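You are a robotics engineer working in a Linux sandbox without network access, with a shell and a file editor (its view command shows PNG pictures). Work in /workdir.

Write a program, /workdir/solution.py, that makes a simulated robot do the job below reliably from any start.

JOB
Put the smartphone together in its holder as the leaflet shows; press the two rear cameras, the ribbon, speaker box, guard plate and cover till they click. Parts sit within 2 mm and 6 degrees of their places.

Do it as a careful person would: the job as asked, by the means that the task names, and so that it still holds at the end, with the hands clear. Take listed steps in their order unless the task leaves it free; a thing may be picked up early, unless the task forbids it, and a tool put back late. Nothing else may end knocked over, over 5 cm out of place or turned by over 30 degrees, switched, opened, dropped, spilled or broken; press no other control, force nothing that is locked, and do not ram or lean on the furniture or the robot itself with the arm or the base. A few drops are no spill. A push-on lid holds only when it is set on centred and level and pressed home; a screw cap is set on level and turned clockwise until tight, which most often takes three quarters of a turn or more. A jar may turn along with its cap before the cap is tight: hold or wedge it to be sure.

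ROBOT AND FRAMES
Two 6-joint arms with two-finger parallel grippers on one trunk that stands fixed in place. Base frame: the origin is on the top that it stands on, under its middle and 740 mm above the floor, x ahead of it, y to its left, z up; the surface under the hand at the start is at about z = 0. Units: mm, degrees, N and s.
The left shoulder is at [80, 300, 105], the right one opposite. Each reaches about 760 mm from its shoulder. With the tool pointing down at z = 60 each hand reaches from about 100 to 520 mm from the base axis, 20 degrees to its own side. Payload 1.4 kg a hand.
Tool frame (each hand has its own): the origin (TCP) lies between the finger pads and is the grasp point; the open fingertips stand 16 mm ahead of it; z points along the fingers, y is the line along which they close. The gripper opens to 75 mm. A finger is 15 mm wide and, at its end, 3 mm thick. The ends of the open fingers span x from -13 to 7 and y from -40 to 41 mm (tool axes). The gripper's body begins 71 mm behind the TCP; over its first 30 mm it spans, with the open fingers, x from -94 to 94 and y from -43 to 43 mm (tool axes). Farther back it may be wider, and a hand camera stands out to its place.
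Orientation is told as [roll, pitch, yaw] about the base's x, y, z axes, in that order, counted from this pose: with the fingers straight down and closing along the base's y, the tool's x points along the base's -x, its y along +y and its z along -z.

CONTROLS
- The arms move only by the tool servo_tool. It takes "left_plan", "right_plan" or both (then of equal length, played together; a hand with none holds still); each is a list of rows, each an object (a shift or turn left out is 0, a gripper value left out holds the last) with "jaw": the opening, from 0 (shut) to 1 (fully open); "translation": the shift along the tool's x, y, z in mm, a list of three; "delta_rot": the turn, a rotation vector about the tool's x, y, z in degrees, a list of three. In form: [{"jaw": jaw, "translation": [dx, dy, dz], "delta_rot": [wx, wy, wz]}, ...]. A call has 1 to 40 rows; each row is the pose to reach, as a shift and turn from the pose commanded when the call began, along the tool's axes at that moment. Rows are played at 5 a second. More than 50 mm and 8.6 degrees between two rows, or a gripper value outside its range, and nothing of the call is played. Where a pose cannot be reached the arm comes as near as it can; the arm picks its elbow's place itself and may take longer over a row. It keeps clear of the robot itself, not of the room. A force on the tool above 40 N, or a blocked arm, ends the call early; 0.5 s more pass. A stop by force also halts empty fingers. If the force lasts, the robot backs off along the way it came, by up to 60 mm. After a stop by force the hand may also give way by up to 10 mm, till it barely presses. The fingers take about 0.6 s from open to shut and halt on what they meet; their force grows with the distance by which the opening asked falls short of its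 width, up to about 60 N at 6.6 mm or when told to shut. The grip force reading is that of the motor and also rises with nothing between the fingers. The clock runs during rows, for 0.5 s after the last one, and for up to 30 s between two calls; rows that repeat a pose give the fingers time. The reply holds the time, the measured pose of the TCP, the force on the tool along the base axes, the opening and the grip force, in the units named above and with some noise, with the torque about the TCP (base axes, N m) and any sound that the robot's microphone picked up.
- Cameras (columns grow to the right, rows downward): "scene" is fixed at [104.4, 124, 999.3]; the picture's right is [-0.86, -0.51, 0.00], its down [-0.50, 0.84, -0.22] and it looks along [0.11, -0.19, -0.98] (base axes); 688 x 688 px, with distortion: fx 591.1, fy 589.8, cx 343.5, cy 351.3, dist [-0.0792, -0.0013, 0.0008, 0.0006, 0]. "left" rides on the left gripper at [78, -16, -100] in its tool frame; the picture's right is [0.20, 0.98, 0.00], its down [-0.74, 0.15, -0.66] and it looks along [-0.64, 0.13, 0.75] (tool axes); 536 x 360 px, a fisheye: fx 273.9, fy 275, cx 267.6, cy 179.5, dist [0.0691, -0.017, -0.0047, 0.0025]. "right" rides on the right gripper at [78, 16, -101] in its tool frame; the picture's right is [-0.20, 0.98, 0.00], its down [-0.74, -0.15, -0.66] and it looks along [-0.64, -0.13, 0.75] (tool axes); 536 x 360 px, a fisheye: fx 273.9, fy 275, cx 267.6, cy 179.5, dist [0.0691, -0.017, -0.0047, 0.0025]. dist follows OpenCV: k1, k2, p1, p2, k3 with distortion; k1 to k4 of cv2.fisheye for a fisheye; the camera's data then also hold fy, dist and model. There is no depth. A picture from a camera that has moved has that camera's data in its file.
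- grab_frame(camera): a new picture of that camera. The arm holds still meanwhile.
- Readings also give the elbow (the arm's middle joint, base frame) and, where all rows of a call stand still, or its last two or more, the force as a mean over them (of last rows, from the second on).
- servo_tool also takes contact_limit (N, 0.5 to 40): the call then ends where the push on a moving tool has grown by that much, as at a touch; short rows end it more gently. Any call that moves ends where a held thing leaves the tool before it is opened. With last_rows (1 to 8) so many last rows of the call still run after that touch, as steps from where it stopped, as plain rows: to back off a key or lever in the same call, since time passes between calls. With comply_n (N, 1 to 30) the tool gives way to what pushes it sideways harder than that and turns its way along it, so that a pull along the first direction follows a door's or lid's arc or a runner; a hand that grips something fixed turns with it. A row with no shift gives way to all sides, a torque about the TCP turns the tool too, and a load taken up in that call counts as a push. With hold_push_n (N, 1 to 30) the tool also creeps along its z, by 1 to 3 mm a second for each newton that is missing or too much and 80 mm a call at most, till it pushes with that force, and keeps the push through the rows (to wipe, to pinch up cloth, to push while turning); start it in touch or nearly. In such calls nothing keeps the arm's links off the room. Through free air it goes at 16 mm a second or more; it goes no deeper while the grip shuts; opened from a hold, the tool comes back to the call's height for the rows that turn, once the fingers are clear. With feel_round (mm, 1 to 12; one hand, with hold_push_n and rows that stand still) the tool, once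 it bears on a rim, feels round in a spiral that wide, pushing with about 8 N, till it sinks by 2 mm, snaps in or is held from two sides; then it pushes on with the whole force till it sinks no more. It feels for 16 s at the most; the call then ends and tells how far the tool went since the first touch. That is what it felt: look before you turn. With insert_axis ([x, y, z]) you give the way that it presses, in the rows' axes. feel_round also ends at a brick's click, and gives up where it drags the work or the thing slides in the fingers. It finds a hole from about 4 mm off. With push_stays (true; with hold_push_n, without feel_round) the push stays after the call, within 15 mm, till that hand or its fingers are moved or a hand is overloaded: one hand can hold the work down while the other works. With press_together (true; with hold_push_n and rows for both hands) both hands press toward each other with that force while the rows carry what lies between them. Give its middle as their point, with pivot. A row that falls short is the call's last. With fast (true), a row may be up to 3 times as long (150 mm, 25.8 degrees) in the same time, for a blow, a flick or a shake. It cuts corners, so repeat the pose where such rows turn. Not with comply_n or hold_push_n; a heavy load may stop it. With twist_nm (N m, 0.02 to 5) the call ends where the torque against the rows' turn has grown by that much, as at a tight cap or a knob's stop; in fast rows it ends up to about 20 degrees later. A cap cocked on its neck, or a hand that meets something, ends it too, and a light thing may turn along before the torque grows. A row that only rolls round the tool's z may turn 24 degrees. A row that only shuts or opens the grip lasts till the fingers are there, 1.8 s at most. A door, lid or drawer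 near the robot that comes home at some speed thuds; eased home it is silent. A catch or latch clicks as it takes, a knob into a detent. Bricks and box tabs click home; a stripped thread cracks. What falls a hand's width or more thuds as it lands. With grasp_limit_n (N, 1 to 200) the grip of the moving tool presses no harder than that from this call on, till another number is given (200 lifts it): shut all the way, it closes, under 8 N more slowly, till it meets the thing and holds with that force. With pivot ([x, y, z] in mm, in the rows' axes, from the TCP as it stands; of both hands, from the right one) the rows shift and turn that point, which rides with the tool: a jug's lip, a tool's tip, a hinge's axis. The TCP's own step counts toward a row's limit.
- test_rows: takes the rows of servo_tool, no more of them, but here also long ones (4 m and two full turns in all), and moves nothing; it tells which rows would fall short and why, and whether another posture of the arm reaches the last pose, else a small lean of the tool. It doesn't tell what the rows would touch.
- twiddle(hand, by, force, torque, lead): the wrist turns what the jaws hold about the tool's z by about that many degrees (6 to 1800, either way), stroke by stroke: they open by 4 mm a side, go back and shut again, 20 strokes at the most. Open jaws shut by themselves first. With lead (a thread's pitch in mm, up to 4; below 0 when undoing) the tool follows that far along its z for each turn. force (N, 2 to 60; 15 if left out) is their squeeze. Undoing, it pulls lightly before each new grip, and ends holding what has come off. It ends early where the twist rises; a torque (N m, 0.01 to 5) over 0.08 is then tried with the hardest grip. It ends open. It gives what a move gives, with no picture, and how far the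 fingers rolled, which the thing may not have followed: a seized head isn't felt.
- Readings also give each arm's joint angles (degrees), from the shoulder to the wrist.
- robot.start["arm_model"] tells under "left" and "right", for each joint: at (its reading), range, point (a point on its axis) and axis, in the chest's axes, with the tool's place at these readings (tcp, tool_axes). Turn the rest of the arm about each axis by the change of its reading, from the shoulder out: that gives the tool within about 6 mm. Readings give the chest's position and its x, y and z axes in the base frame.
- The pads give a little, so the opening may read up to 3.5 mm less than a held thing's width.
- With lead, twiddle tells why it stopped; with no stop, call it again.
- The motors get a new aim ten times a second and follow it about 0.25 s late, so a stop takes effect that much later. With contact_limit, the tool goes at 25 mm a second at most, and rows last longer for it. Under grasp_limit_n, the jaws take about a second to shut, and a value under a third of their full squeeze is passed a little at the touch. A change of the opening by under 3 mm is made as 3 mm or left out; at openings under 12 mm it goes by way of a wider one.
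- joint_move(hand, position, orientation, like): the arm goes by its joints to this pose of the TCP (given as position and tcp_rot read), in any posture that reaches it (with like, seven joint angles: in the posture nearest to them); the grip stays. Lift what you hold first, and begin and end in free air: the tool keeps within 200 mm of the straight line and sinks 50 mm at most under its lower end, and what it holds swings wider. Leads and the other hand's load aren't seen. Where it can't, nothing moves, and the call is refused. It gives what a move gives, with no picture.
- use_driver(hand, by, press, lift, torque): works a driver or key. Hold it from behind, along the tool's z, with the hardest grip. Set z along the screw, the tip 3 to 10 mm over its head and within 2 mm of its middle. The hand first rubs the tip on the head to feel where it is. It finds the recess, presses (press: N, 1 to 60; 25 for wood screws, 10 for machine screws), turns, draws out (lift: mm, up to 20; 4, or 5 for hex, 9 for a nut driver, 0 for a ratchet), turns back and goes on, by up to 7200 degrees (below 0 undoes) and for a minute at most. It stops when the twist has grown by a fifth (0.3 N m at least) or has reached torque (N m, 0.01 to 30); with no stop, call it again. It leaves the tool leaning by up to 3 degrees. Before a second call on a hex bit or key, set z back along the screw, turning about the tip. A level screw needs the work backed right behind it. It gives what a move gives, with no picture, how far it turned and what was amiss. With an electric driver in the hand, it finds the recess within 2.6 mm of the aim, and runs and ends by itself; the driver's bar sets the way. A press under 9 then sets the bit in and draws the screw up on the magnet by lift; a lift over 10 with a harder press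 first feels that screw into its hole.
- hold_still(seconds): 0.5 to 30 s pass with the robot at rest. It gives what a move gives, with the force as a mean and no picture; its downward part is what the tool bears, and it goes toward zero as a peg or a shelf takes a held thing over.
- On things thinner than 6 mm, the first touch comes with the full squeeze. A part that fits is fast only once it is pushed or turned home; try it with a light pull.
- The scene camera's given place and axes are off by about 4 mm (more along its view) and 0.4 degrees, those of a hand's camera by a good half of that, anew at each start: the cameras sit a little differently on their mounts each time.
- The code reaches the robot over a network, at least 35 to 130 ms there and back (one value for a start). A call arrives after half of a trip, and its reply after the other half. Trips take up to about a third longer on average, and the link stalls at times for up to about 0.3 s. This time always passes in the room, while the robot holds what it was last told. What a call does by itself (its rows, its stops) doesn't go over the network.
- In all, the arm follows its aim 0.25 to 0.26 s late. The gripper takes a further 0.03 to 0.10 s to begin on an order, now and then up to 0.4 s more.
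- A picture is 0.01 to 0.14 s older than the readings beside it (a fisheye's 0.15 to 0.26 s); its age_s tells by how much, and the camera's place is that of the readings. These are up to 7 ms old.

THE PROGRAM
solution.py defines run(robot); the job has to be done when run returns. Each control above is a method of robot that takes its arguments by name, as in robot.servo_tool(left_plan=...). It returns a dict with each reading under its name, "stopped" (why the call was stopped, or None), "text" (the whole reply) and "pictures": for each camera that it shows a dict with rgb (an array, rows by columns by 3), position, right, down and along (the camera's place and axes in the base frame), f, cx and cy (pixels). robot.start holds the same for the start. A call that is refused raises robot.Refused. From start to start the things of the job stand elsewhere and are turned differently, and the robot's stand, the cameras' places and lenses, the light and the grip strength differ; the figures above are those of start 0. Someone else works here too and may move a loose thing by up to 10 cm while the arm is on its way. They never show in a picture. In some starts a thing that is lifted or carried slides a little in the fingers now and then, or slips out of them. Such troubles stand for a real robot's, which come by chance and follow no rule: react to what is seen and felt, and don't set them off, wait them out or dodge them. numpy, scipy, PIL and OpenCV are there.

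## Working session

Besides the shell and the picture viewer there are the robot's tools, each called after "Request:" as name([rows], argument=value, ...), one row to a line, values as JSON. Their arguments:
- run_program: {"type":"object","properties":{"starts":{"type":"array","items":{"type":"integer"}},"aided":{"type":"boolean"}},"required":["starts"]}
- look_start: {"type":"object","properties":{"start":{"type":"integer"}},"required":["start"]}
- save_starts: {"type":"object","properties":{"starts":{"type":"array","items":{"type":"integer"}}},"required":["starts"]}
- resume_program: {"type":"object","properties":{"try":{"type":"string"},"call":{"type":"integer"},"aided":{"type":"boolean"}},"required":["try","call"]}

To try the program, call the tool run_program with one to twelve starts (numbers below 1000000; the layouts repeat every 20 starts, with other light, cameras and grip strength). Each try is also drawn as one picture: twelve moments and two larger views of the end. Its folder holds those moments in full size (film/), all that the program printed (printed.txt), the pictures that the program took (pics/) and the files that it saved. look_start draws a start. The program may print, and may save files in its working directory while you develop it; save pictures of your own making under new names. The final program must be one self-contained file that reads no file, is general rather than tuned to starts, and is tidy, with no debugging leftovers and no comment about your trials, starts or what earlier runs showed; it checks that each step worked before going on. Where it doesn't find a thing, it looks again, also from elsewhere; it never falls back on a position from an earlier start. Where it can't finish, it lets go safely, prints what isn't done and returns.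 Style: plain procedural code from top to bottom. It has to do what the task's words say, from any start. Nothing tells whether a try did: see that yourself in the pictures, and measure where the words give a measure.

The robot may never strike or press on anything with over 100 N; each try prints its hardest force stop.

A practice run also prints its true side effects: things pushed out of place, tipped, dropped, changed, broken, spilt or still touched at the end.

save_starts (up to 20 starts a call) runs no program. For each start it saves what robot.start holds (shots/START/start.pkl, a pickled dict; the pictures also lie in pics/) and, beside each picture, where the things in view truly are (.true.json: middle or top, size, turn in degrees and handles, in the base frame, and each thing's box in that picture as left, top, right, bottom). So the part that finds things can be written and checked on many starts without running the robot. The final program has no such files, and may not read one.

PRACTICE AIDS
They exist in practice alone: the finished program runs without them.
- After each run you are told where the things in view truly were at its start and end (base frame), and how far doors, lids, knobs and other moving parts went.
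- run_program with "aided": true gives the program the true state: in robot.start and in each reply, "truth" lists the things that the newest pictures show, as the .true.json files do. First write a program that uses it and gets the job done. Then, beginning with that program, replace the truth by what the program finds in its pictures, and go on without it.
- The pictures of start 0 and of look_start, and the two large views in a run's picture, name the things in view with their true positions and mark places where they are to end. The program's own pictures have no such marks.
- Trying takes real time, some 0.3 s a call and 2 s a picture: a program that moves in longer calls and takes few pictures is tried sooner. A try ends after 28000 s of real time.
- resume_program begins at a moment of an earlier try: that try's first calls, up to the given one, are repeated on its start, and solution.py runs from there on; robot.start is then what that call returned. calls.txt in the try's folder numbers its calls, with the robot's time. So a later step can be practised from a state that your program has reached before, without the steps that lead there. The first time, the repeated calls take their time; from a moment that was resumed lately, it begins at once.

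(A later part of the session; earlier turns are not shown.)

View /tmp/v.png

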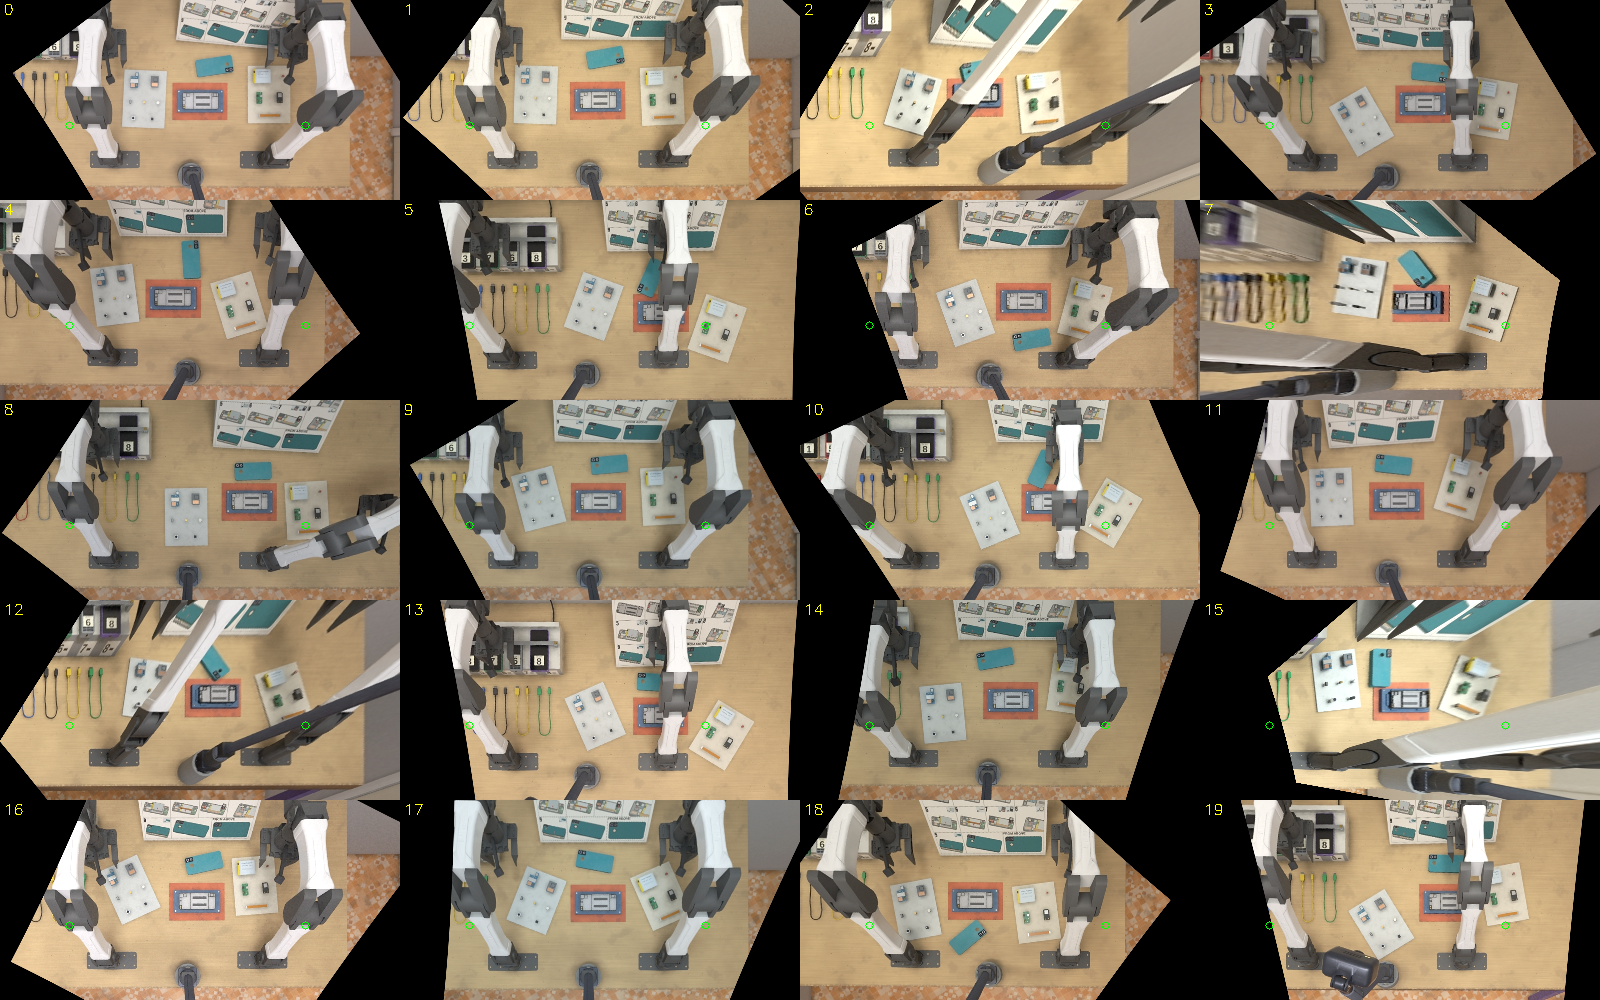

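```bash
cd /workdir && ls && wc -l src/* && cat src/10_geometry.py src/20_models.py
```

```text
__pycache__
dev
mk.sh
pics
runs
shots
solution.py
src
start0
  123 src/10_geometry.py
  108 src/20_models.py
  228 src/30_vision.py
  120 src/40_arms.py
   71 src/50_moves.py
   88 src/60_seeing.py
   87 src/70_placing.py
  825 total
import cv2
import numpy as np
from scipy.ndimage import gaussian_filter1d
from scipy.spatial import ConvexHull
from scipy.spatial.transform import Rotation

# ---------------------------------------------------------------- poses


def pose(shift=(0, 0, 0), turn=(0, 0, 0)):
    """4 x 4 pose from a shift (mm) and a rotation vector (degrees)."""
    T = np.eye(4)
    T[:3, :3] = cv2.Rodrigues(np.radians(np.array(turn, float)))[0]
    T[:3, 3] = shift
    return T


def flat(x, y, z=0.0, yaw=0.0):
    return pose((x, y, z), (0, 0, yaw))


def inv(T):
    return np.linalg.inv(T)


def apply(T, points):
    return np.asarray(points, float) @ T[:3, :3].T + T[:3, 3]


def turn_of(T):
    return np.degrees(cv2.Rodrigues(T[:3, :3].copy())[0].ravel())


def gap_to(A, B):
    """Shift and turn, along the outer axes, that take pose B to pose A."""
    return np.r_[A[:3, 3] - B[:3, 3], turn_of(A @ inv(B))]


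def yaw_of(T):
    return np.degrees(np.arctan2(T[1, 0], T[0, 0]))


def tilt_of(T):
    return np.degrees(np.arccos(np.clip(T[2, 2], -1, 1)))


def wrap(angle, period=360):
    return (angle + period / 2) % period - period / 2


# ---------------------------------------------------------------- solid models


def solid(corners, colour, side=None, rims=()):
    """A convex solid: its planes, bounding ball, colours and the outlines worth tracking.

    A colour with a fourth number, 1, is that of a metal, which may look much brighter or darker."""
    corners, top = np.array(corners, float), np.r_[colour, 0.0][:4]
    middle = (corners.min(0) + corners.max(0)) / 2
    return {'planes': np.unique(ConvexHull(corners).equations.round(6), axis=0), 'middle': middle,
            'radius': np.linalg.norm(corners - middle, axis=1).max(), 'rims': rims, 'top': top,
            'side': top * (0.6, 0.6, 0.6, 1) if side is None else np.r_[side, 0.0][:4]}


def prism(outline, z0, z1, colour, side=None):
    foot, top = (np.c_[outline, np.full(len(outline), z)] for z in (z0, z1))
    return [solid(np.r_[foot, top], colour, side, (top, foot) if z1 - z0 > 0.7 else (top,))]


def box(x0, x1, y0, y1, z0, z1, colour, side=None):
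    return prism([(x0, y0), (x1, y0), (x1, y1), (x0, y1)], z0, z1, colour, side)


def block(width, depth, z0, z1, colour, side=None, x=0, y=0):
    return box(x - width / 2, x + width / 2, y - depth / 2, y + depth / 2, z0, z1, colour, side)


def disc(x, y, radius, z0, z1, colour, side=None):
    a = np.arange(20) * np.pi / 10
    return prism(np.c_[x + radius * np.cos(a), y + radius * np.sin(a)], z0, z1, colour, side)


def rounded(width, depth, radius):
    a = np.radians([90 * k + b for k in range(4) for b in (0, 22.5, 45, 67.5, 90)])
    signs = np.repeat([(1, 1), (-1, 1), (-1, -1), (1, -1)], 5, axis=0)
    return signs * (width / 2 - radius, depth / 2 - radius) + radius * np.c_[np.cos(a), np.sin(a)]


def clipped(width, depth, cut, corner):
    """A rectangle with one corner (0 to 3, counter-clockwise from -x, -y) cut off."""
    points = np.roll([(-1, -1), (1, -1), (1, 1), (-1, 1)], -corner, axis=0) * (width / 2, depth / 2)
    ends = [points[0] + cut * np.sign(points[k] - points[0]) for k in (3, 1)]
    return np.r_[ends, points[1:]]


def ring(outer, inner, z0, z1, colour, side=None):
    n = len(outer)
    return [s for k in range(n) for s in prism([outer[k], outer[(k + 1) % n], inner[(k + 1) % n], inner[k]], z0, z1, colour, side)]


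def pocket(x, y, width, depth, wall, z0, z1, colour, side=None):
    signs = np.array([(-1, -1), (1, -1), (1, 1), (-1, 1)])
    inner = signs * (width / 2, depth / 2) + (x, y)
    return ring(inner + signs * wall, inner, z0, z1, colour, side)


def model(solids, spacing):
    """Solids together with points, about `spacing` apart, along their outlines."""
    points, tangents, edge = [], [], []
    for k, s in enumerate(solids):
        for level, rim in enumerate(s['rims']):
            for j, (a, b) in enumerate(zip(rim, np.roll(rim, -1, axis=0))):
                length = np.linalg.norm(b - a)
                if length < 1.7 and len(rim) < 10:
                    continue
                n = max(1, int((length - 1) / spacing))
                for t in (np.arange(n) + 1) / (n + 1):
                    points.append(a + (b - a) * t)
                    tangents.append((b - a) / length)
                    edge.append((k, level, j, t))
    return {'solids': solids, 'points': np.array(points), 'tangents': np.array(tangents), 'edge': np.array(edge)}


# ---------------------------------------------------------------- the things of the job
# All in mm. The holder and the rests have their origin on the table, parts under their middle; x runs from the
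# phone's top to its bottom end.

WOOD, RED, BLUE, GREY, BLACK = (175, 135, 85), (175, 75, 50), (55, 78, 108), (155, 152, 150), (38, 37, 36)
STEEL, GOLD, COPPER, SLATE, TEAL = (165, 163, 160, 1), (190, 150, 65), (185, 125, 90), (92, 94, 96), (45, 125, 135)
GREEN, NAVY, LENS, PALE, CREAM = (45, 110, 65), (45, 95, 125), (30, 42, 85), (165, 167, 163), (185, 172, 148)
TAPE, WHITE, RUBBER, BRONZE = (75, 73, 70), (205, 203, 192), (48, 46, 44), (150, 138, 115, 1)
DARK, SHADE = (54, 53, 52), (27, 26, 26)
FLOOR = 11
# The pockets of the frame: x, y, width and depth.
POCKETS = {'large camera': (-62.3, 23.2, 14, 14), 'small camera': (-47.5, 23.2, 11, 11), 'coin motor': (58, 24.2, 11, 11),
           'selfie camera': (-64.8, 8.6, 9, 9), 'ear speaker': (-64.8, -6.7, 9, 15)}

SHAPES = {
    'holder': model(
        block(220, 150, 0, 1.2, RED) + block(183.9, 89.8, 1, 7.9, BLUE, BLUE)
        + [s for x in (-1, 1) for y in (-1, 1) for s in disc(85 * x, 38 * y, 3, 8, 9.4, STEEL)]
        + [s for x in (-1, 1) for y in (-1, 1) for s in block(24, 7, 7, 10.4, BLUE, BLUE, x=50 * x, y=36.9 * y)]
        + [s for x in (-1, 1) for s in block(7, 44, 7, 10.4, BLUE, BLUE, x=76 * x)], 5),
    'frame': model(
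        prism(rounded(143, 65, 9), 9, FLOOR, GREY)
        + ring(rounded(144.3, 66, 8.1), rounded(140, 61.8, 6.1), 9, 14.7, DARK, SHADE)
        + [s for y in (-1, 1) for s in block(55, 10, FLOOR, FLOOR + 0.1, TAPE, x=9.5, y=14 * y)]
        + box(-27.1, -25.5, -32, 32, FLOOR, 13.4, DARK, SHADE) + box(44.3, 45.8, -32, 32, FLOOR, 13.5, DARK, SHADE)
        + box(-26, 45, 28.6, 32, FLOOR, 13.6, GREY) + box(-26, 45, -32, -28.5, FLOOR, 13.4, GREY)
        + box(45, 71, 16.5, 18, FLOOR, 13.4, DARK, SHADE)
        + prism([(-71, -15), (-71, -27), (-66, -32), (-59.4, -32), (-59.4, -15)], FLOOR, 12.8, DARK, SHADE)
        + [s for y in (-19.8, -26.9) for s in disc(-65.1, y, 1.7, 12, 14.0, GOLD)]
        + [s for place in POCKETS.values() for s in pocket(*place, 0.65, FLOOR, 12.1, DARK, SHADE)], 2.5),
    'coin motor': model(disc(0, 0, 5, 0, 2.6, BRONZE, BRONZE) + disc(0, 0, 3.7, 2.2, 2.7, (165, 50, 42)), 1),
    'selfie camera': model(block(8, 8, 0, 2.4, BLACK) + block(8, 8, 2.4, 2.7, GOLD + (1,)), 1),
    'ear speaker': model(block(8, 14, 0, 2.5, BLACK) + block(5.7, 11, 2.2, 2.7, (115, 115, 118, 1)), 1),
    'socket board': model(
        prism(clipped(23.7, 47, 3.2, 1), 0, 0.6, GREEN)
        + box(-11.6, -4, 4.3, 12.5, 0, 2.3, BLACK) + box(4.4, 11.3, 3.2, 11.3, 0, 2.5, STEEL)
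        + block(4.2, 9.7, 0, 1.9, BLACK, x=-7.1, y=-12.6) + block(1.1, 9.4, 1.5, 2, GOLD, x=-7.1, y=-12.6), 2),
    'motherboard': model(
        block(31.7, 45.9, 0, 0.5, NAVY, y=-7.8) + box(2.8, 15.9, 15, 31, 0, 0.5, NAVY)
        + box(-15.2, 15, -10.7, 4, 0, 2.4, STEEL) + box(4.8, 13.5, 17.2, 28, 0, 2.1, STEEL)
        + box(-13.8, 2, -27.8, -12.7, 0, 2.1, COPPER)
        + block(4.6, 10.4, 0, 2.2, BLACK, x=9.4, y=-20.2) + block(1.2, 9.4, 1.8, 2.3, GOLD, x=9.4, y=-20.2), 2),
    'small camera': model(
        block(10, 10, 0, 5, DARK, SHADE) + disc(0, 0, 3.6, 4, 6.4, DARK, SHADE) + disc(0, 0, 2.3, 6.1, 6.6, LENS), 1),
    'large camera': model(
        block(13, 13, 0, 0.6, BLACK) + block(12.3, 12.3, 0.6, 5.8, (175, 173, 170, 1), (130, 130, 128, 1))
        + disc(0, 0, 5.3, 5, 7, BLACK) + disc(0, 0, 4, 6.7, 7.2, LENS), 1),
    'pouch battery': model(
        block(68.4, 55.4, 0, 3.75, (160, 165, 168, 1)) + box(-34.3, -26.5, -27.9, 27.9, 0, 3.8, (200, 170, 35))
        + box(-33.5, -28.5, 12.1, 21.1, 3.6, 4.2, BLACK), 3),
    'link ribbon': model(
        block(80, 10.1, 1, 1.4, (180, 115, 60))
        + [s for x in (-1, 1) for s in block(5.7, 11.1, -0.5, 1.4, WHITE, BLACK, x=42.5 * x)], 2),
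    'guard plate': model(
        prism(clipped(31.7, 45.4, 4.2, 0), 0, 1.1, SLATE)
        + box(-11.1, 11.9, -18.1, -5.1, 1, 1.4, COPPER) + pocket(4, 8, 14.3, 14.3, 0.7, 0, 2.3, BLACK), 2),
    'speaker box': model(
        prism(clipped(23.7, 42.9, 4.5, 2), 0, 1.75, (48, 47, 45)) + box(-6.4, 7.5, 2, 17, 1.6, 2.2, STEEL)
        + [s for x in (-1, 1) for s in disc(7 * x, -17, 1.5, 1.6, 2.2, GOLD)], 2),
    'finger reader': model(disc(0, 0, 6.1, 0, 2.2, STEEL) + disc(0, 0, 5.7, 1.9, 2.4, WHITE), 1),
    'rear cover': model(
        prism(rounded(146.8, 68.9, 9.3), 0, 6.8, TEAL, (28, 62, 62))
        + prism(rounded(32.1, 17.4, 3.4) + (-55.5, 23.3), 6, 8.4, BLACK)
        + disc(-62.3, 23.3, 5.6, 8.2, 8.8, STEEL) + disc(-62.3, 23.3, 4.4, 8.3, 8.9, LENS)
        + disc(-47.5, 23.3, 4.2, 8.2, 8.8, STEEL) + disc(-47.5, 23.3, 3.1, 8.3, 8.9, LENS), 3),
}
# Each part's rest, its place there, and the size and offset of the pedestal under it.
ON_REST = {
    'coin motor': ('large rest', (52, 70, 11.8), (5.1, 5.1, 0)),
    'socket board': ('large rest', (-41.9, -15.2, 11.8), (14.3, 29.4, 0.2)),
    'pouch battery': ('large rest', (-32, 70, 11.8), (47.5, 36.9, 0)),
    'link ribbon': ('large rest', (0, -85, 10.5), (65.1, 6.4, 0)),
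    'speaker box': ('large rest', (38, -14.9, 11.8), (14.2, 27.6, 0)),
    'selfie camera': ('small rest', (0, -15, 11.8), (4.1, 4.1, 0)),
    'ear speaker': ('small rest', (-55, -15, 11.8), (4.1, 8.4, 0)),
    'motherboard': ('small rest', (-42.2, 71, 11.8), (19.3, 31.5, -5.7)),
    'small camera': ('small rest', (35, -80, 11.8), (6, 6, 0)),
    'large camera': ('small rest', (-40, -80, 11.8), (8.2, 8.2, 0)),
    'guard plate': ('small rest', (38, 68, 11.8), (19.5, 30.9, 1.1)),
    'finger reader': ('small rest', (55, -15, 11.8), (7.1, 7.1, 0)),
}


def rest(name, colour):
    pedestals = [block(width, depth, 4, 11, colour, x=x, y=y + offset)[0]
                 for where, (x, y, _), (width, depth, offset) in ON_REST.values() if where == name]
    return model(block(169.1, 229.1, 0, 4, colour) + pedestals, 3)


SHAPES.update({'small rest': rest('small rest', PALE), 'large rest': rest('large rest', CREAM)})

# A finger's cross-sections: z, then x of its far and near side, how far its far side stands back, and its thickness.
FINGER_CUTS = ((15.0, -3.8, 6.5, 0, 2.7), (10.1, -9.5, 6.5, 0, 3.7), (-12.0, -29.4, 6.5, 0.9, 7.5),
               (-50, -60.7, 6.6, 2.8, 23.2), (-72, -60.7, 6.6, 2.8, 34))
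TIP = FINGER_CUTS[0][0]


def finger(side):
    cuts = [np.array([(far, side * back, z), (near, 0, z), (near, side * thick, z), (far, side * (back + 1.5), z)])
            for z, far, near, back, thick in FINGER_CUTS]
    return model([solid(np.r_[a, b], RUBBER, RUBBER, (np.r_[a[:2], b[1::-1]], np.r_[a[2:], b[:1:-1]]) if a[0, 2] > -40 else ())
                  for a, b in zip(cuts, cuts[1:])], 1.5)


FINGERS = {side: finger(side) for side in (-1, 1)}
PALM = model(box(-30, 18, -62, 62, -130, -64, RUBBER, RUBBER), 50)
```

```bash
cd /workdir && cat src/30_vision.py src/40_arms.py
```

```text
# ---------------------------------------------------------------- cameras


def project(lens, X):
    """Pixels of points given in the camera's axes."""
    d = lens['dist']
    r = np.hypot(X[..., 0], X[..., 1]) + 1e-9
    if lens['model'] == 'fisheye':
        a = np.arctan2(r, X[..., 2])
        s = a * (1 + a * a * (d[0] + a * a * (d[1] + a * a * (d[2] + a * a * d[3])))) / r
        x, y = X[..., 0] * s, X[..., 1] * s
    else:
        z = np.maximum(X[..., 2], r * 0.7)
        x, y = X[..., 0] / z, X[..., 1] / z
        q = x * x + y * y
        s = 1 + q * (d[0] + q * (d[1] + q * d[4]))
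        x, y = x * s + 2 * d[2] * x * y + d[3] * (q + 2 * x * x), y * s + d[2] * (q + 2 * y * y) + 2 * d[3] * x * y
    return np.stack([lens['f'] * x + lens['cx'], lens['fy'] * y + lens['cy']], -1)


def rays_of(lens, pixels):
    """Unit rays through the pixels of a hand camera."""
    d = lens['dist']
    x, y = (pixels[..., 0] - lens['cx']) / lens['f'], (pixels[..., 1] - lens['cy']) / lens['fy']
    r = np.hypot(x, y) + 1e-9
    a = r
    for _ in range(5):
        a = r / (1 + a * a * (d[0] + a * a * (d[1] + a * a * (d[2] + a * a * d[3]))))
    return np.stack([x / r * np.sin(a), y / r * np.sin(a), np.cos(a)], -1)


def camera_pose(picture):
    T = np.eye(4)
    T[:3, :3] = Rotation.from_matrix(np.array([picture['right'], picture['down'], picture['along']]).T).as_matrix()
    T[:3, 3] = picture['position']
    return T


def sample(image, pixels):
    pixels = pixels.astype(np.float32)
    return cv2.remap(image, pixels[..., 0], pixels[..., 1], cv2.INTER_CUBIC, borderMode=cv2.BORDER_REPLICATE)


def cast(rays, bodies):
    """Colour, distance and body number met by each ray. Bodies are (model, pose in the camera's axes)."""
    shape = rays.shape[:-1]
    rays = rays.reshape(-1, 3)
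    colour = np.tile(np.r_[WOOD, 0.0], (len(rays), 1))
    depth, owner = np.full(len(rays), np.inf), np.full(len(rays), -1)
    for number, (body, T) in enumerate(bodies):
        eye, local = inv(T)[:3, 3], rays @ T[:3, :3]
        for s in body['solids']:
            away = s['middle'] - eye
            clear = away @ away - s['radius'] ** 2
            near = np.flatnonzero(local @ away > np.sqrt(clear)) if clear > 0 else np.arange(len(rays))
            if not len(near):
                continue
            normals = s['planes'][:, :3]
            slope = normals @ local[near].T + 1e-12
            t = -(normals @ eye + s['planes'][:, 3])[:, None] / slope
            entries = np.where(slope < 0, t, -np.inf)
            enter, leave = entries.max(0), np.where(slope > 0, t, np.inf).min(0)
            hit = (enter < leave) & (enter > 0) & (enter < depth[near])
            on_top = normals[entries[:, hit].argmax(0), 2] > 0.9
            depth[near[hit]], owner[near[hit]] = enter[hit], number
            colour[near[hit]] = np.where(on_top[:, None], s['top'], s['side'])
    return colour.reshape(shape + (4,)), depth.reshape(shape), owner.reshape(shape)


# ---------------------------------------------------------------- fitting models to edges

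GAMMA = 2.0  # blur acts on the light itself, so bright areas grow at the cost of dark ones


def edge_scores(view, bodies, movers, reach, blur=0.8):
    """How well the picture matches the models across each visible edge point of the bodies `movers`, for
    shifts of up to `reach` pixels."""
    lens = view['lens']
    X = np.concatenate([apply(bodies[k][1], bodies[k][0]['points']) for k in movers])
    along = np.concatenate([bodies[k][0]['tangents'] @ bodies[k][1][:3, :3].T for k in movers])
    source = np.concatenate([[(k, j) for j in range(len(bodies[k][0]['points']))] for k in movers])
    at = project(lens, X)
    height, width = view['image'].shape[:2]
    keep = np.flatnonzero((at > 4).all(1) & (at < (width - 5, height - 5)).all(1))
    distance = np.linalg.norm(X[keep], axis=1)
    keep = keep[cast(X[keep] / distance[:, None], bodies)[1] > distance - 0.05]
    if len(keep) < 3:
        return None
    X, at, source = X[keep], at[keep], source[keep]
    along = project(lens, X + 0.1 * along[keep]) - at
    along /= np.linalg.norm(along, axis=1, keepdims=True) + 1e-9
    across = along[:, ::-1] * (1, -1)
    step = blur / 2
    half = np.arange(-8.5, 9) * step
    colours = cast(rays_of(lens, at[:, None] + half[:, None] * across[:, None]), bodies)[0]
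    colours = np.array([colours[..., :3] * (1 + shine * colours[..., 3:]) for shine in (-0.4, 0.25)])
    own = np.linalg.norm(colours[:, :, 9] - colours[:, :, 8], axis=2)
    expected = np.diff(gaussian_filter1d(colours ** GAMMA, 2.2, axis=2, mode='nearest') ** (1 / GAMMA), axis=2)
    window = np.exp(-0.5 * (np.arange(-8, 9) / 4.0) ** 2)[:, None]
    n = int(np.ceil(reach / step))
    line = at[:, None] + (np.arange(-8.5 - n, 9 + n) * step)[:, None] * across[:, None]
    seen = sum(sample(view['image'], line + k * blur * along[:, None]) for k in (-1, 0, 1)) / 3
    seen = np.diff(gaussian_filter1d(seen, 2 * np.sqrt(max(0.1, 1 - (0.8 / blur) ** 2)), axis=1, mode='nearest'), axis=1)
    seen = np.lib.stride_tricks.sliding_window_view(seen, 17, axis=1)
    strength = np.sqrt((window * expected ** 2).sum((2, 3))) + 1e-6
    match = (np.einsum('nsck,vnkc->vns', seen, window * expected) / strength[..., None]).max(0)
    energy = np.einsum('nsck,k->ns', seen ** 2, window[:, 0])
    good = ((own > 20) & (strength > 6)).any(0)
    if good.sum() < 3:
        return None
    return {'X': X[good], 'at': at[good], 'across': across[good], 'source': source[good], 'step': step,
            'match': match[good], 'score': (match / np.sqrt(energy + 30))[good]}


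def pixel_shifts(view, edges, T):
    """Pixels by which each edge point moves across its edge per mm and degree of pose T, in T's own axes."""
    columns = []
    for unit in np.eye(6) * 0.01:
        moved = apply(T @ pose(unit[:3], unit[3:]) @ inv(T), edges['X'])
        columns.append(((project(view['lens'], moved) - edges['at']) * edges['across']).sum(1) / 0.01)
    return np.array(columns).T


def nearest_peaks(edges, guess, radius):
    """Shift, in pixels, and score of the best match within `radius` of each guess."""
    match, step = edges['match'], edges['step']
    shifts = (np.arange(match.shape[1]) - match.shape[1] // 2) * step
    peak = np.zeros(match.shape, bool)
    peak[:, 1:-1] = (match[:, 1:-1] >= match[:, :-2]) & (match[:, 1:-1] > match[:, 2:])
    merit = np.where(peak & (edges['score'] > 0.45), edges['score'], 0) * np.maximum(0, 1 - ((shifts - guess[:, None]) / radius) ** 2)
    k, rows = np.clip(merit.argmax(1), 1, len(shifts) - 2), np.arange(len(match))
    a, b, c = (match[rows, k + j] for j in (-1, 0, 1))
    fine = np.clip(0.5 * (a - c) / np.minimum(a - 2 * b + c, -1e-6), -1, 1)
    return shifts[k] + fine * step, np.where(merit[rows, k] > 0, edges['score'][rows, k], 0)


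def fit(view, bodies, movers, spread, reach=3.0, pivot=None):
    """Move the bodies `movers`, as one, until their edges lie on the picture's.

    `spread` is the doubt about their pose (3 x mm, 3 x degrees) in the axes of `pivot`, or of the first mover.
    Returns all bodies anew and the share of the edge points that were confirmed."""
    bodies = list(bodies)
    T = bodies[movers[0]][1] if pivot is None else pivot
    spread, total, share = np.maximum(spread, 1e-3), np.zeros(6), 0.0
    passes = [r for r in (reach, reach / 3) if r > 3.5] + [3.0, 1.6]
    for r in passes:
        edges = edge_scores(view, bodies, movers, r + 1, max(0.8, r / 10))
        if edges is None:
            return bodies, 0.0
        J = pixel_shifts(view, edges, T)
        change, rows, last = np.zeros(6), np.arange(len(J)), edges['score'].shape[1] - 1
        if r == reach and r > 3.5:
            rng = np.random.default_rng(0)
            scale = np.minimum(spread, r / 2 / (np.sqrt((J ** 2).mean(0)) + 1e-6))
            best = change[None]
            for shrink in (1, 0.5, 0.25, 0.12):
                tries = np.r_[best, best[rng.integers(len(best), size=1500)] + rng.normal(size=(1500, 6)) * scale * shrink]
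                k = np.clip(np.rint(tries @ J.T / edges['step']).astype(int) + last // 2, 0, last)
                merit = (np.maximum(edges['score'], 0) ** 2)[rows, k].mean(1) - 0.004 * ((tries / spread) ** 2).sum(1)
                best = tries[np.argsort(-merit)[:12]]
            change = best[0]
        for radius in np.geomspace(min(r, 4.0), max(1.0, min(r, 4.0) / 2.5), 5):
            shift, score = nearest_peaks(edges, J @ change, radius * 1.3)
            miss = shift - J @ change
            weight = score ** 3 / (1 + (miss / (radius / 3)) ** 2) / 0.4 ** 2
            normal = J.T @ (weight[:, None] * J) + np.diag(spread ** -2.0)
            change = np.linalg.solve(normal, J.T @ (weight * shift) - total / spread ** 2)
        share = np.mean((score > 0.6) & (abs(miss) < 0.7))
        motion = T @ pose(change[:3], change[3:]) @ inv(T)
        T, total = motion @ T, total + change
        for k in movers:
            bodies[k] = (bodies[k][0], motion @ bodies[k][1])
    return bodies, share


# ---------------------------------------------------------------- searching a picture


def tints(image, valid, width):
    """Hue, saturation and local brightness, each as a difference from the surroundings."""
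    logs = np.log(np.maximum(image, 0) + 20).astype(np.float32)
    planes = np.dstack([logs[..., 0] - logs[..., 1], logs[..., 2] - logs[..., 1], logs[..., 1] / 2]) * valid[..., None]
    weight = cv2.GaussianBlur(valid.astype(np.float32), (0, 0), width) + 1e-4
    return ((planes - cv2.GaussianBlur(planes, (0, 0), width) / weight[..., None]) * valid[..., None]).astype(np.float32)


def ground_grid(half, step):
    x, y = np.meshgrid(*(np.arange(-int(h / step), int(h / step) + 1) * step for h in half))
    return np.dstack([x, y, np.zeros_like(x)])


def search(view, bodies, area, half, ground=WOOD):
    """Where the bodies, posed about their common origin, are seen within `half` (x, y) of the pose `area` and on
    its plane, in any heading. Returns up to three (score, pose), the best first."""
    size = abs(np.concatenate([apply(T, body['points']) for body, T in bodies])).max(0)
    step = max(0.6, np.sqrt(size[0] * size[1]) / 20)
    grid = ground_grid(size[:2] + 5 * step, step / 3)
    rays = grid - (0, 0, 3000)
    colours, _, owner = cast(rays / np.linalg.norm(rays, axis=2, keepdims=True), [(b, pose((0, 0, -3000)) @ T) for b, T in bodies])
    colours = cv2.GaussianBlur(np.where(owner[..., None] < 0, ground, colours[..., :3]), (0, 0), 2.5)
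    reach = int(np.hypot(*size[:2]) / step) + 6
    points = ground_grid(np.array(half) + reach * step, step)
    X = apply(inv(view['camera']) @ area, points + (0, 0, size[2] * 0.7))
    at = project(view['lens'], X)
    height, width = view['image'].shape[:2]
    valid = (at > 1).all(2) & (at < (width - 2, height - 2)).all(2) & (X[..., 2] > 0.4 * np.linalg.norm(X, axis=2))
    if view['blockers']:
        clear = cast(X / np.linalg.norm(X, axis=2, keepdims=True), view['blockers'])[2] < 0
        valid &= cv2.erode(clear.astype(np.uint8), np.ones((3, 3))) > 0
    image = tints(cv2.GaussianBlur(sample(cv2.GaussianBlur(view['image'], (0, 0), 0.8), at), (0, 0), 0.6), valid, 5)
    energy = (image ** 2).sum(2)
    found = []
    for yaw in range(-180, 180, 6):
        spots = apply(flat(0, 0, 0, -yaw), ground_grid([(reach + 0.5) * step] * 2, step))[..., :2] * 3 / step
        inside = (abs(spots) < np.array(grid.shape[1::-1]) // 2).all(2)
        pattern = tints(sample(colours, spots + np.array(grid.shape[1::-1]) // 2), inside, 5)
        own = (pattern ** 2).sum()
        local = np.maximum(cv2.matchTemplate(energy, inside.astype(np.float32), cv2.TM_CCORR), 0)
        score = cv2.matchTemplate(image, pattern, cv2.TM_CCORR) / np.sqrt(own * (local + 0.1 * own))
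        row, column = np.unravel_index(score.argmax(), score.shape)
        found.append((score.max(), area @ flat(*points[row + reach, column + reach], yaw)))
    best = []
    for score, T in sorted(found, key=lambda f: -f[0]):
        if all(np.linalg.norm(gap_to(T, other)[:3]) > min(size[:2]) or abs(wrap(yaw_of(T) - yaw_of(other))) > 30 for _, other in best):
            best.append((score, T))
    return best[:3]


# ---------------------------------------------------------------- arms

DOWN = np.diag([-1.0, 1.0, -1.0, 1.0])
FULL_GAP = 75.0
STIFFNESS = np.array([1.4, 1.4, 1.4, 0.17, 0.17, 0.17])  # N m per degree


def tool_pose(reply, side):
    T = pose(reply[side + '_position'])
    T[:3, :3] = Rotation.from_euler('xyz', reply[side + '_tcp_rot'], degrees=True).as_matrix()
    return T @ DOWN


def make_arm(robot, side, things):
    spec, chest = robot.start['arm_model'][side], np.array(robot.start['chest position'])
    joints = [k for k, axis in enumerate(spec['axis']) if any(axis)]
    axes, tool = np.array(spec['axis'])[joints], pose(chest + spec['tcp'])
    tool[:3, :3] = Rotation.from_matrix(np.array(spec['tool_axes']).T).as_matrix()
    arm = {'robot': robot, 'side': side, 'things': things, 'sees': {}, 'tool': tool,
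           'axes': axes / np.linalg.norm(axes, axis=1, keepdims=True), 'points': np.array(spec['point'])[joints] + chest,
           'zero': np.array(spec['at'])[joints], 'limits': np.array(spec['range'])[joints]}
    arm['joints'] = arm['zero']
    note(arm, robot.start)
    arm['aim'], arm['trail'] = arm['joints'], {-1: np.zeros(6), 1: np.zeros(6)}
    arm['mount'] = inv(arm['pose']) @ camera_pose(robot.start['pictures'][side])
    return arm


def forward(arm, q):
    """The tool's pose at the joint angles q, and the fingertips' shift and turn per degree of each joint."""
    T, axes, points = np.eye(4), [], []
    for axis, point, angle in zip(arm['axes'], arm['points'], q - arm['zero']):
        axes.append(T[:3, :3] @ axis)
        points.append(apply(T, point))
        step = pose(turn=axis * angle)
        step[:3, 3] = point - step[:3, :3] @ point
        T = T @ step
    T = T @ arm['tool']
    return T, np.c_[np.radians(np.cross(axes, apply(T, (0, 0, TIP)) - points)), axes].T


def inverse(arm, goal, q=None):
    """Joint angles that put the tool at `goal`, or None."""
    if q is None:
        away = goal[:2, 3] - arm['points'][0, :2]
        heading, sense = np.degrees(np.arctan2(away[1], away[0])), arm['axes'][0, 2]
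        q = np.array([heading * sense, 35, 90, 55, 90, wrap(heading - yaw_of(goal @ DOWN)) * sense])
    tip = pose((0, 0, TIP))
    for _ in range(25):
        T, J = forward(arm, q)
        miss = gap_to(goal @ tip, T @ tip)
        if abs(miss).max() < 0.002:
            return np.r_[q[:5], wrap(q[5])]
        step = np.linalg.solve(J.T @ J + 1e-4 * np.eye(6), J.T @ miss)
        q = q + step * min(1, 20 / abs(step).max())
    return None


def friction(arm, q):
    """Degrees by which each joint trails its aim; at the shoulder this grows with the reach."""
    return np.array([0.37, -0.195 * forward(arm, q)[1][2, 1], 0.88, 0.58, 0.68, 0.6])


def leeway(arm, q):
    """Degrees that the joints keep from their limits."""
    return -np.inf if q is None else min((q - arm['limits'][:, 0]).min(), (arm['limits'][:, 1] - q).min())


def note(arm, reply):
    side = arm['side']
    arm['pose'], arm['gap'] = tool_pose(reply, side), reply[side + '_finger_gap']
    arm['force'] = np.array(reply.get(side + '_mean force', reply[side + '_contact_force']))
    q = inverse(arm, arm['pose'], arm['joints'])
    arm['joints'] = np.delete(reply[side + '_joint angles'], 2) if q is None else q


def play(arm, aims, gap=None, **options):
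    """Send the arm through a list of joint aims, a row each, and return the replies' text."""
    text = ''
    for first in range(0, len(aims), 40):
        start, rows = forward(arm, arm['aim'])[0], []
        for q in aims[first:first + 40]:
            step = inv(start) @ forward(arm, q)[0]
            rows.append({'translation': step[:3, 3].tolist(), 'delta_rot': turn_of(step).tolist()})
            if gap is not None:
                rows[-1]['jaw'] = float(np.clip(gap / FULL_GAP, 0, 1))
        reply = arm['robot'].servo_tool(**{arm['side'] + '_plan': rows}, **options)
        note(arm, reply)
        text += reply['text']
        if reply['stopped']:
            arm['aim'] = arm['joints']
            break
        arm['aim'] = q
    return text


def steps(arm, start, end, stride=40.0):
    """Joint aims from `start` to `end`, with the fingertips' height changing evenly and no row too long."""
    heights = [forward(arm, q)[0][2, 3] for q in (start, end)]
    count = 1
    while True:
        aims, poses = [], [forward(arm, start)[0]]
        for t in np.arange(1, count + 1) / count:
            q = start + (end - start) * t
            T = forward(arm, q)[0]
            T[2, 3] = np.interp(t, (0, 1), heights)
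            level = inverse(arm, T, q)
            aims.append(level if leeway(arm, level) > 1 else q)
            poses.append(forward(arm, aims[-1])[0])
        gaps = np.array([gap_to(a, b) for a, b in zip(poses, poses[1:])])
        excess = max(np.linalg.norm(gaps[:, :3], axis=1).max() / stride, np.linalg.norm(gaps[:, 3:], axis=1).max() / 8)
        if excess <= 1:
            return aims
        count = max(count + 1, int(np.ceil(count * excess)))


def chain(arm, stops, stride=40.0):
    return [q for a, b in zip([arm['aim']] + stops, stops) for q in steps(arm, a, b, stride)]
```

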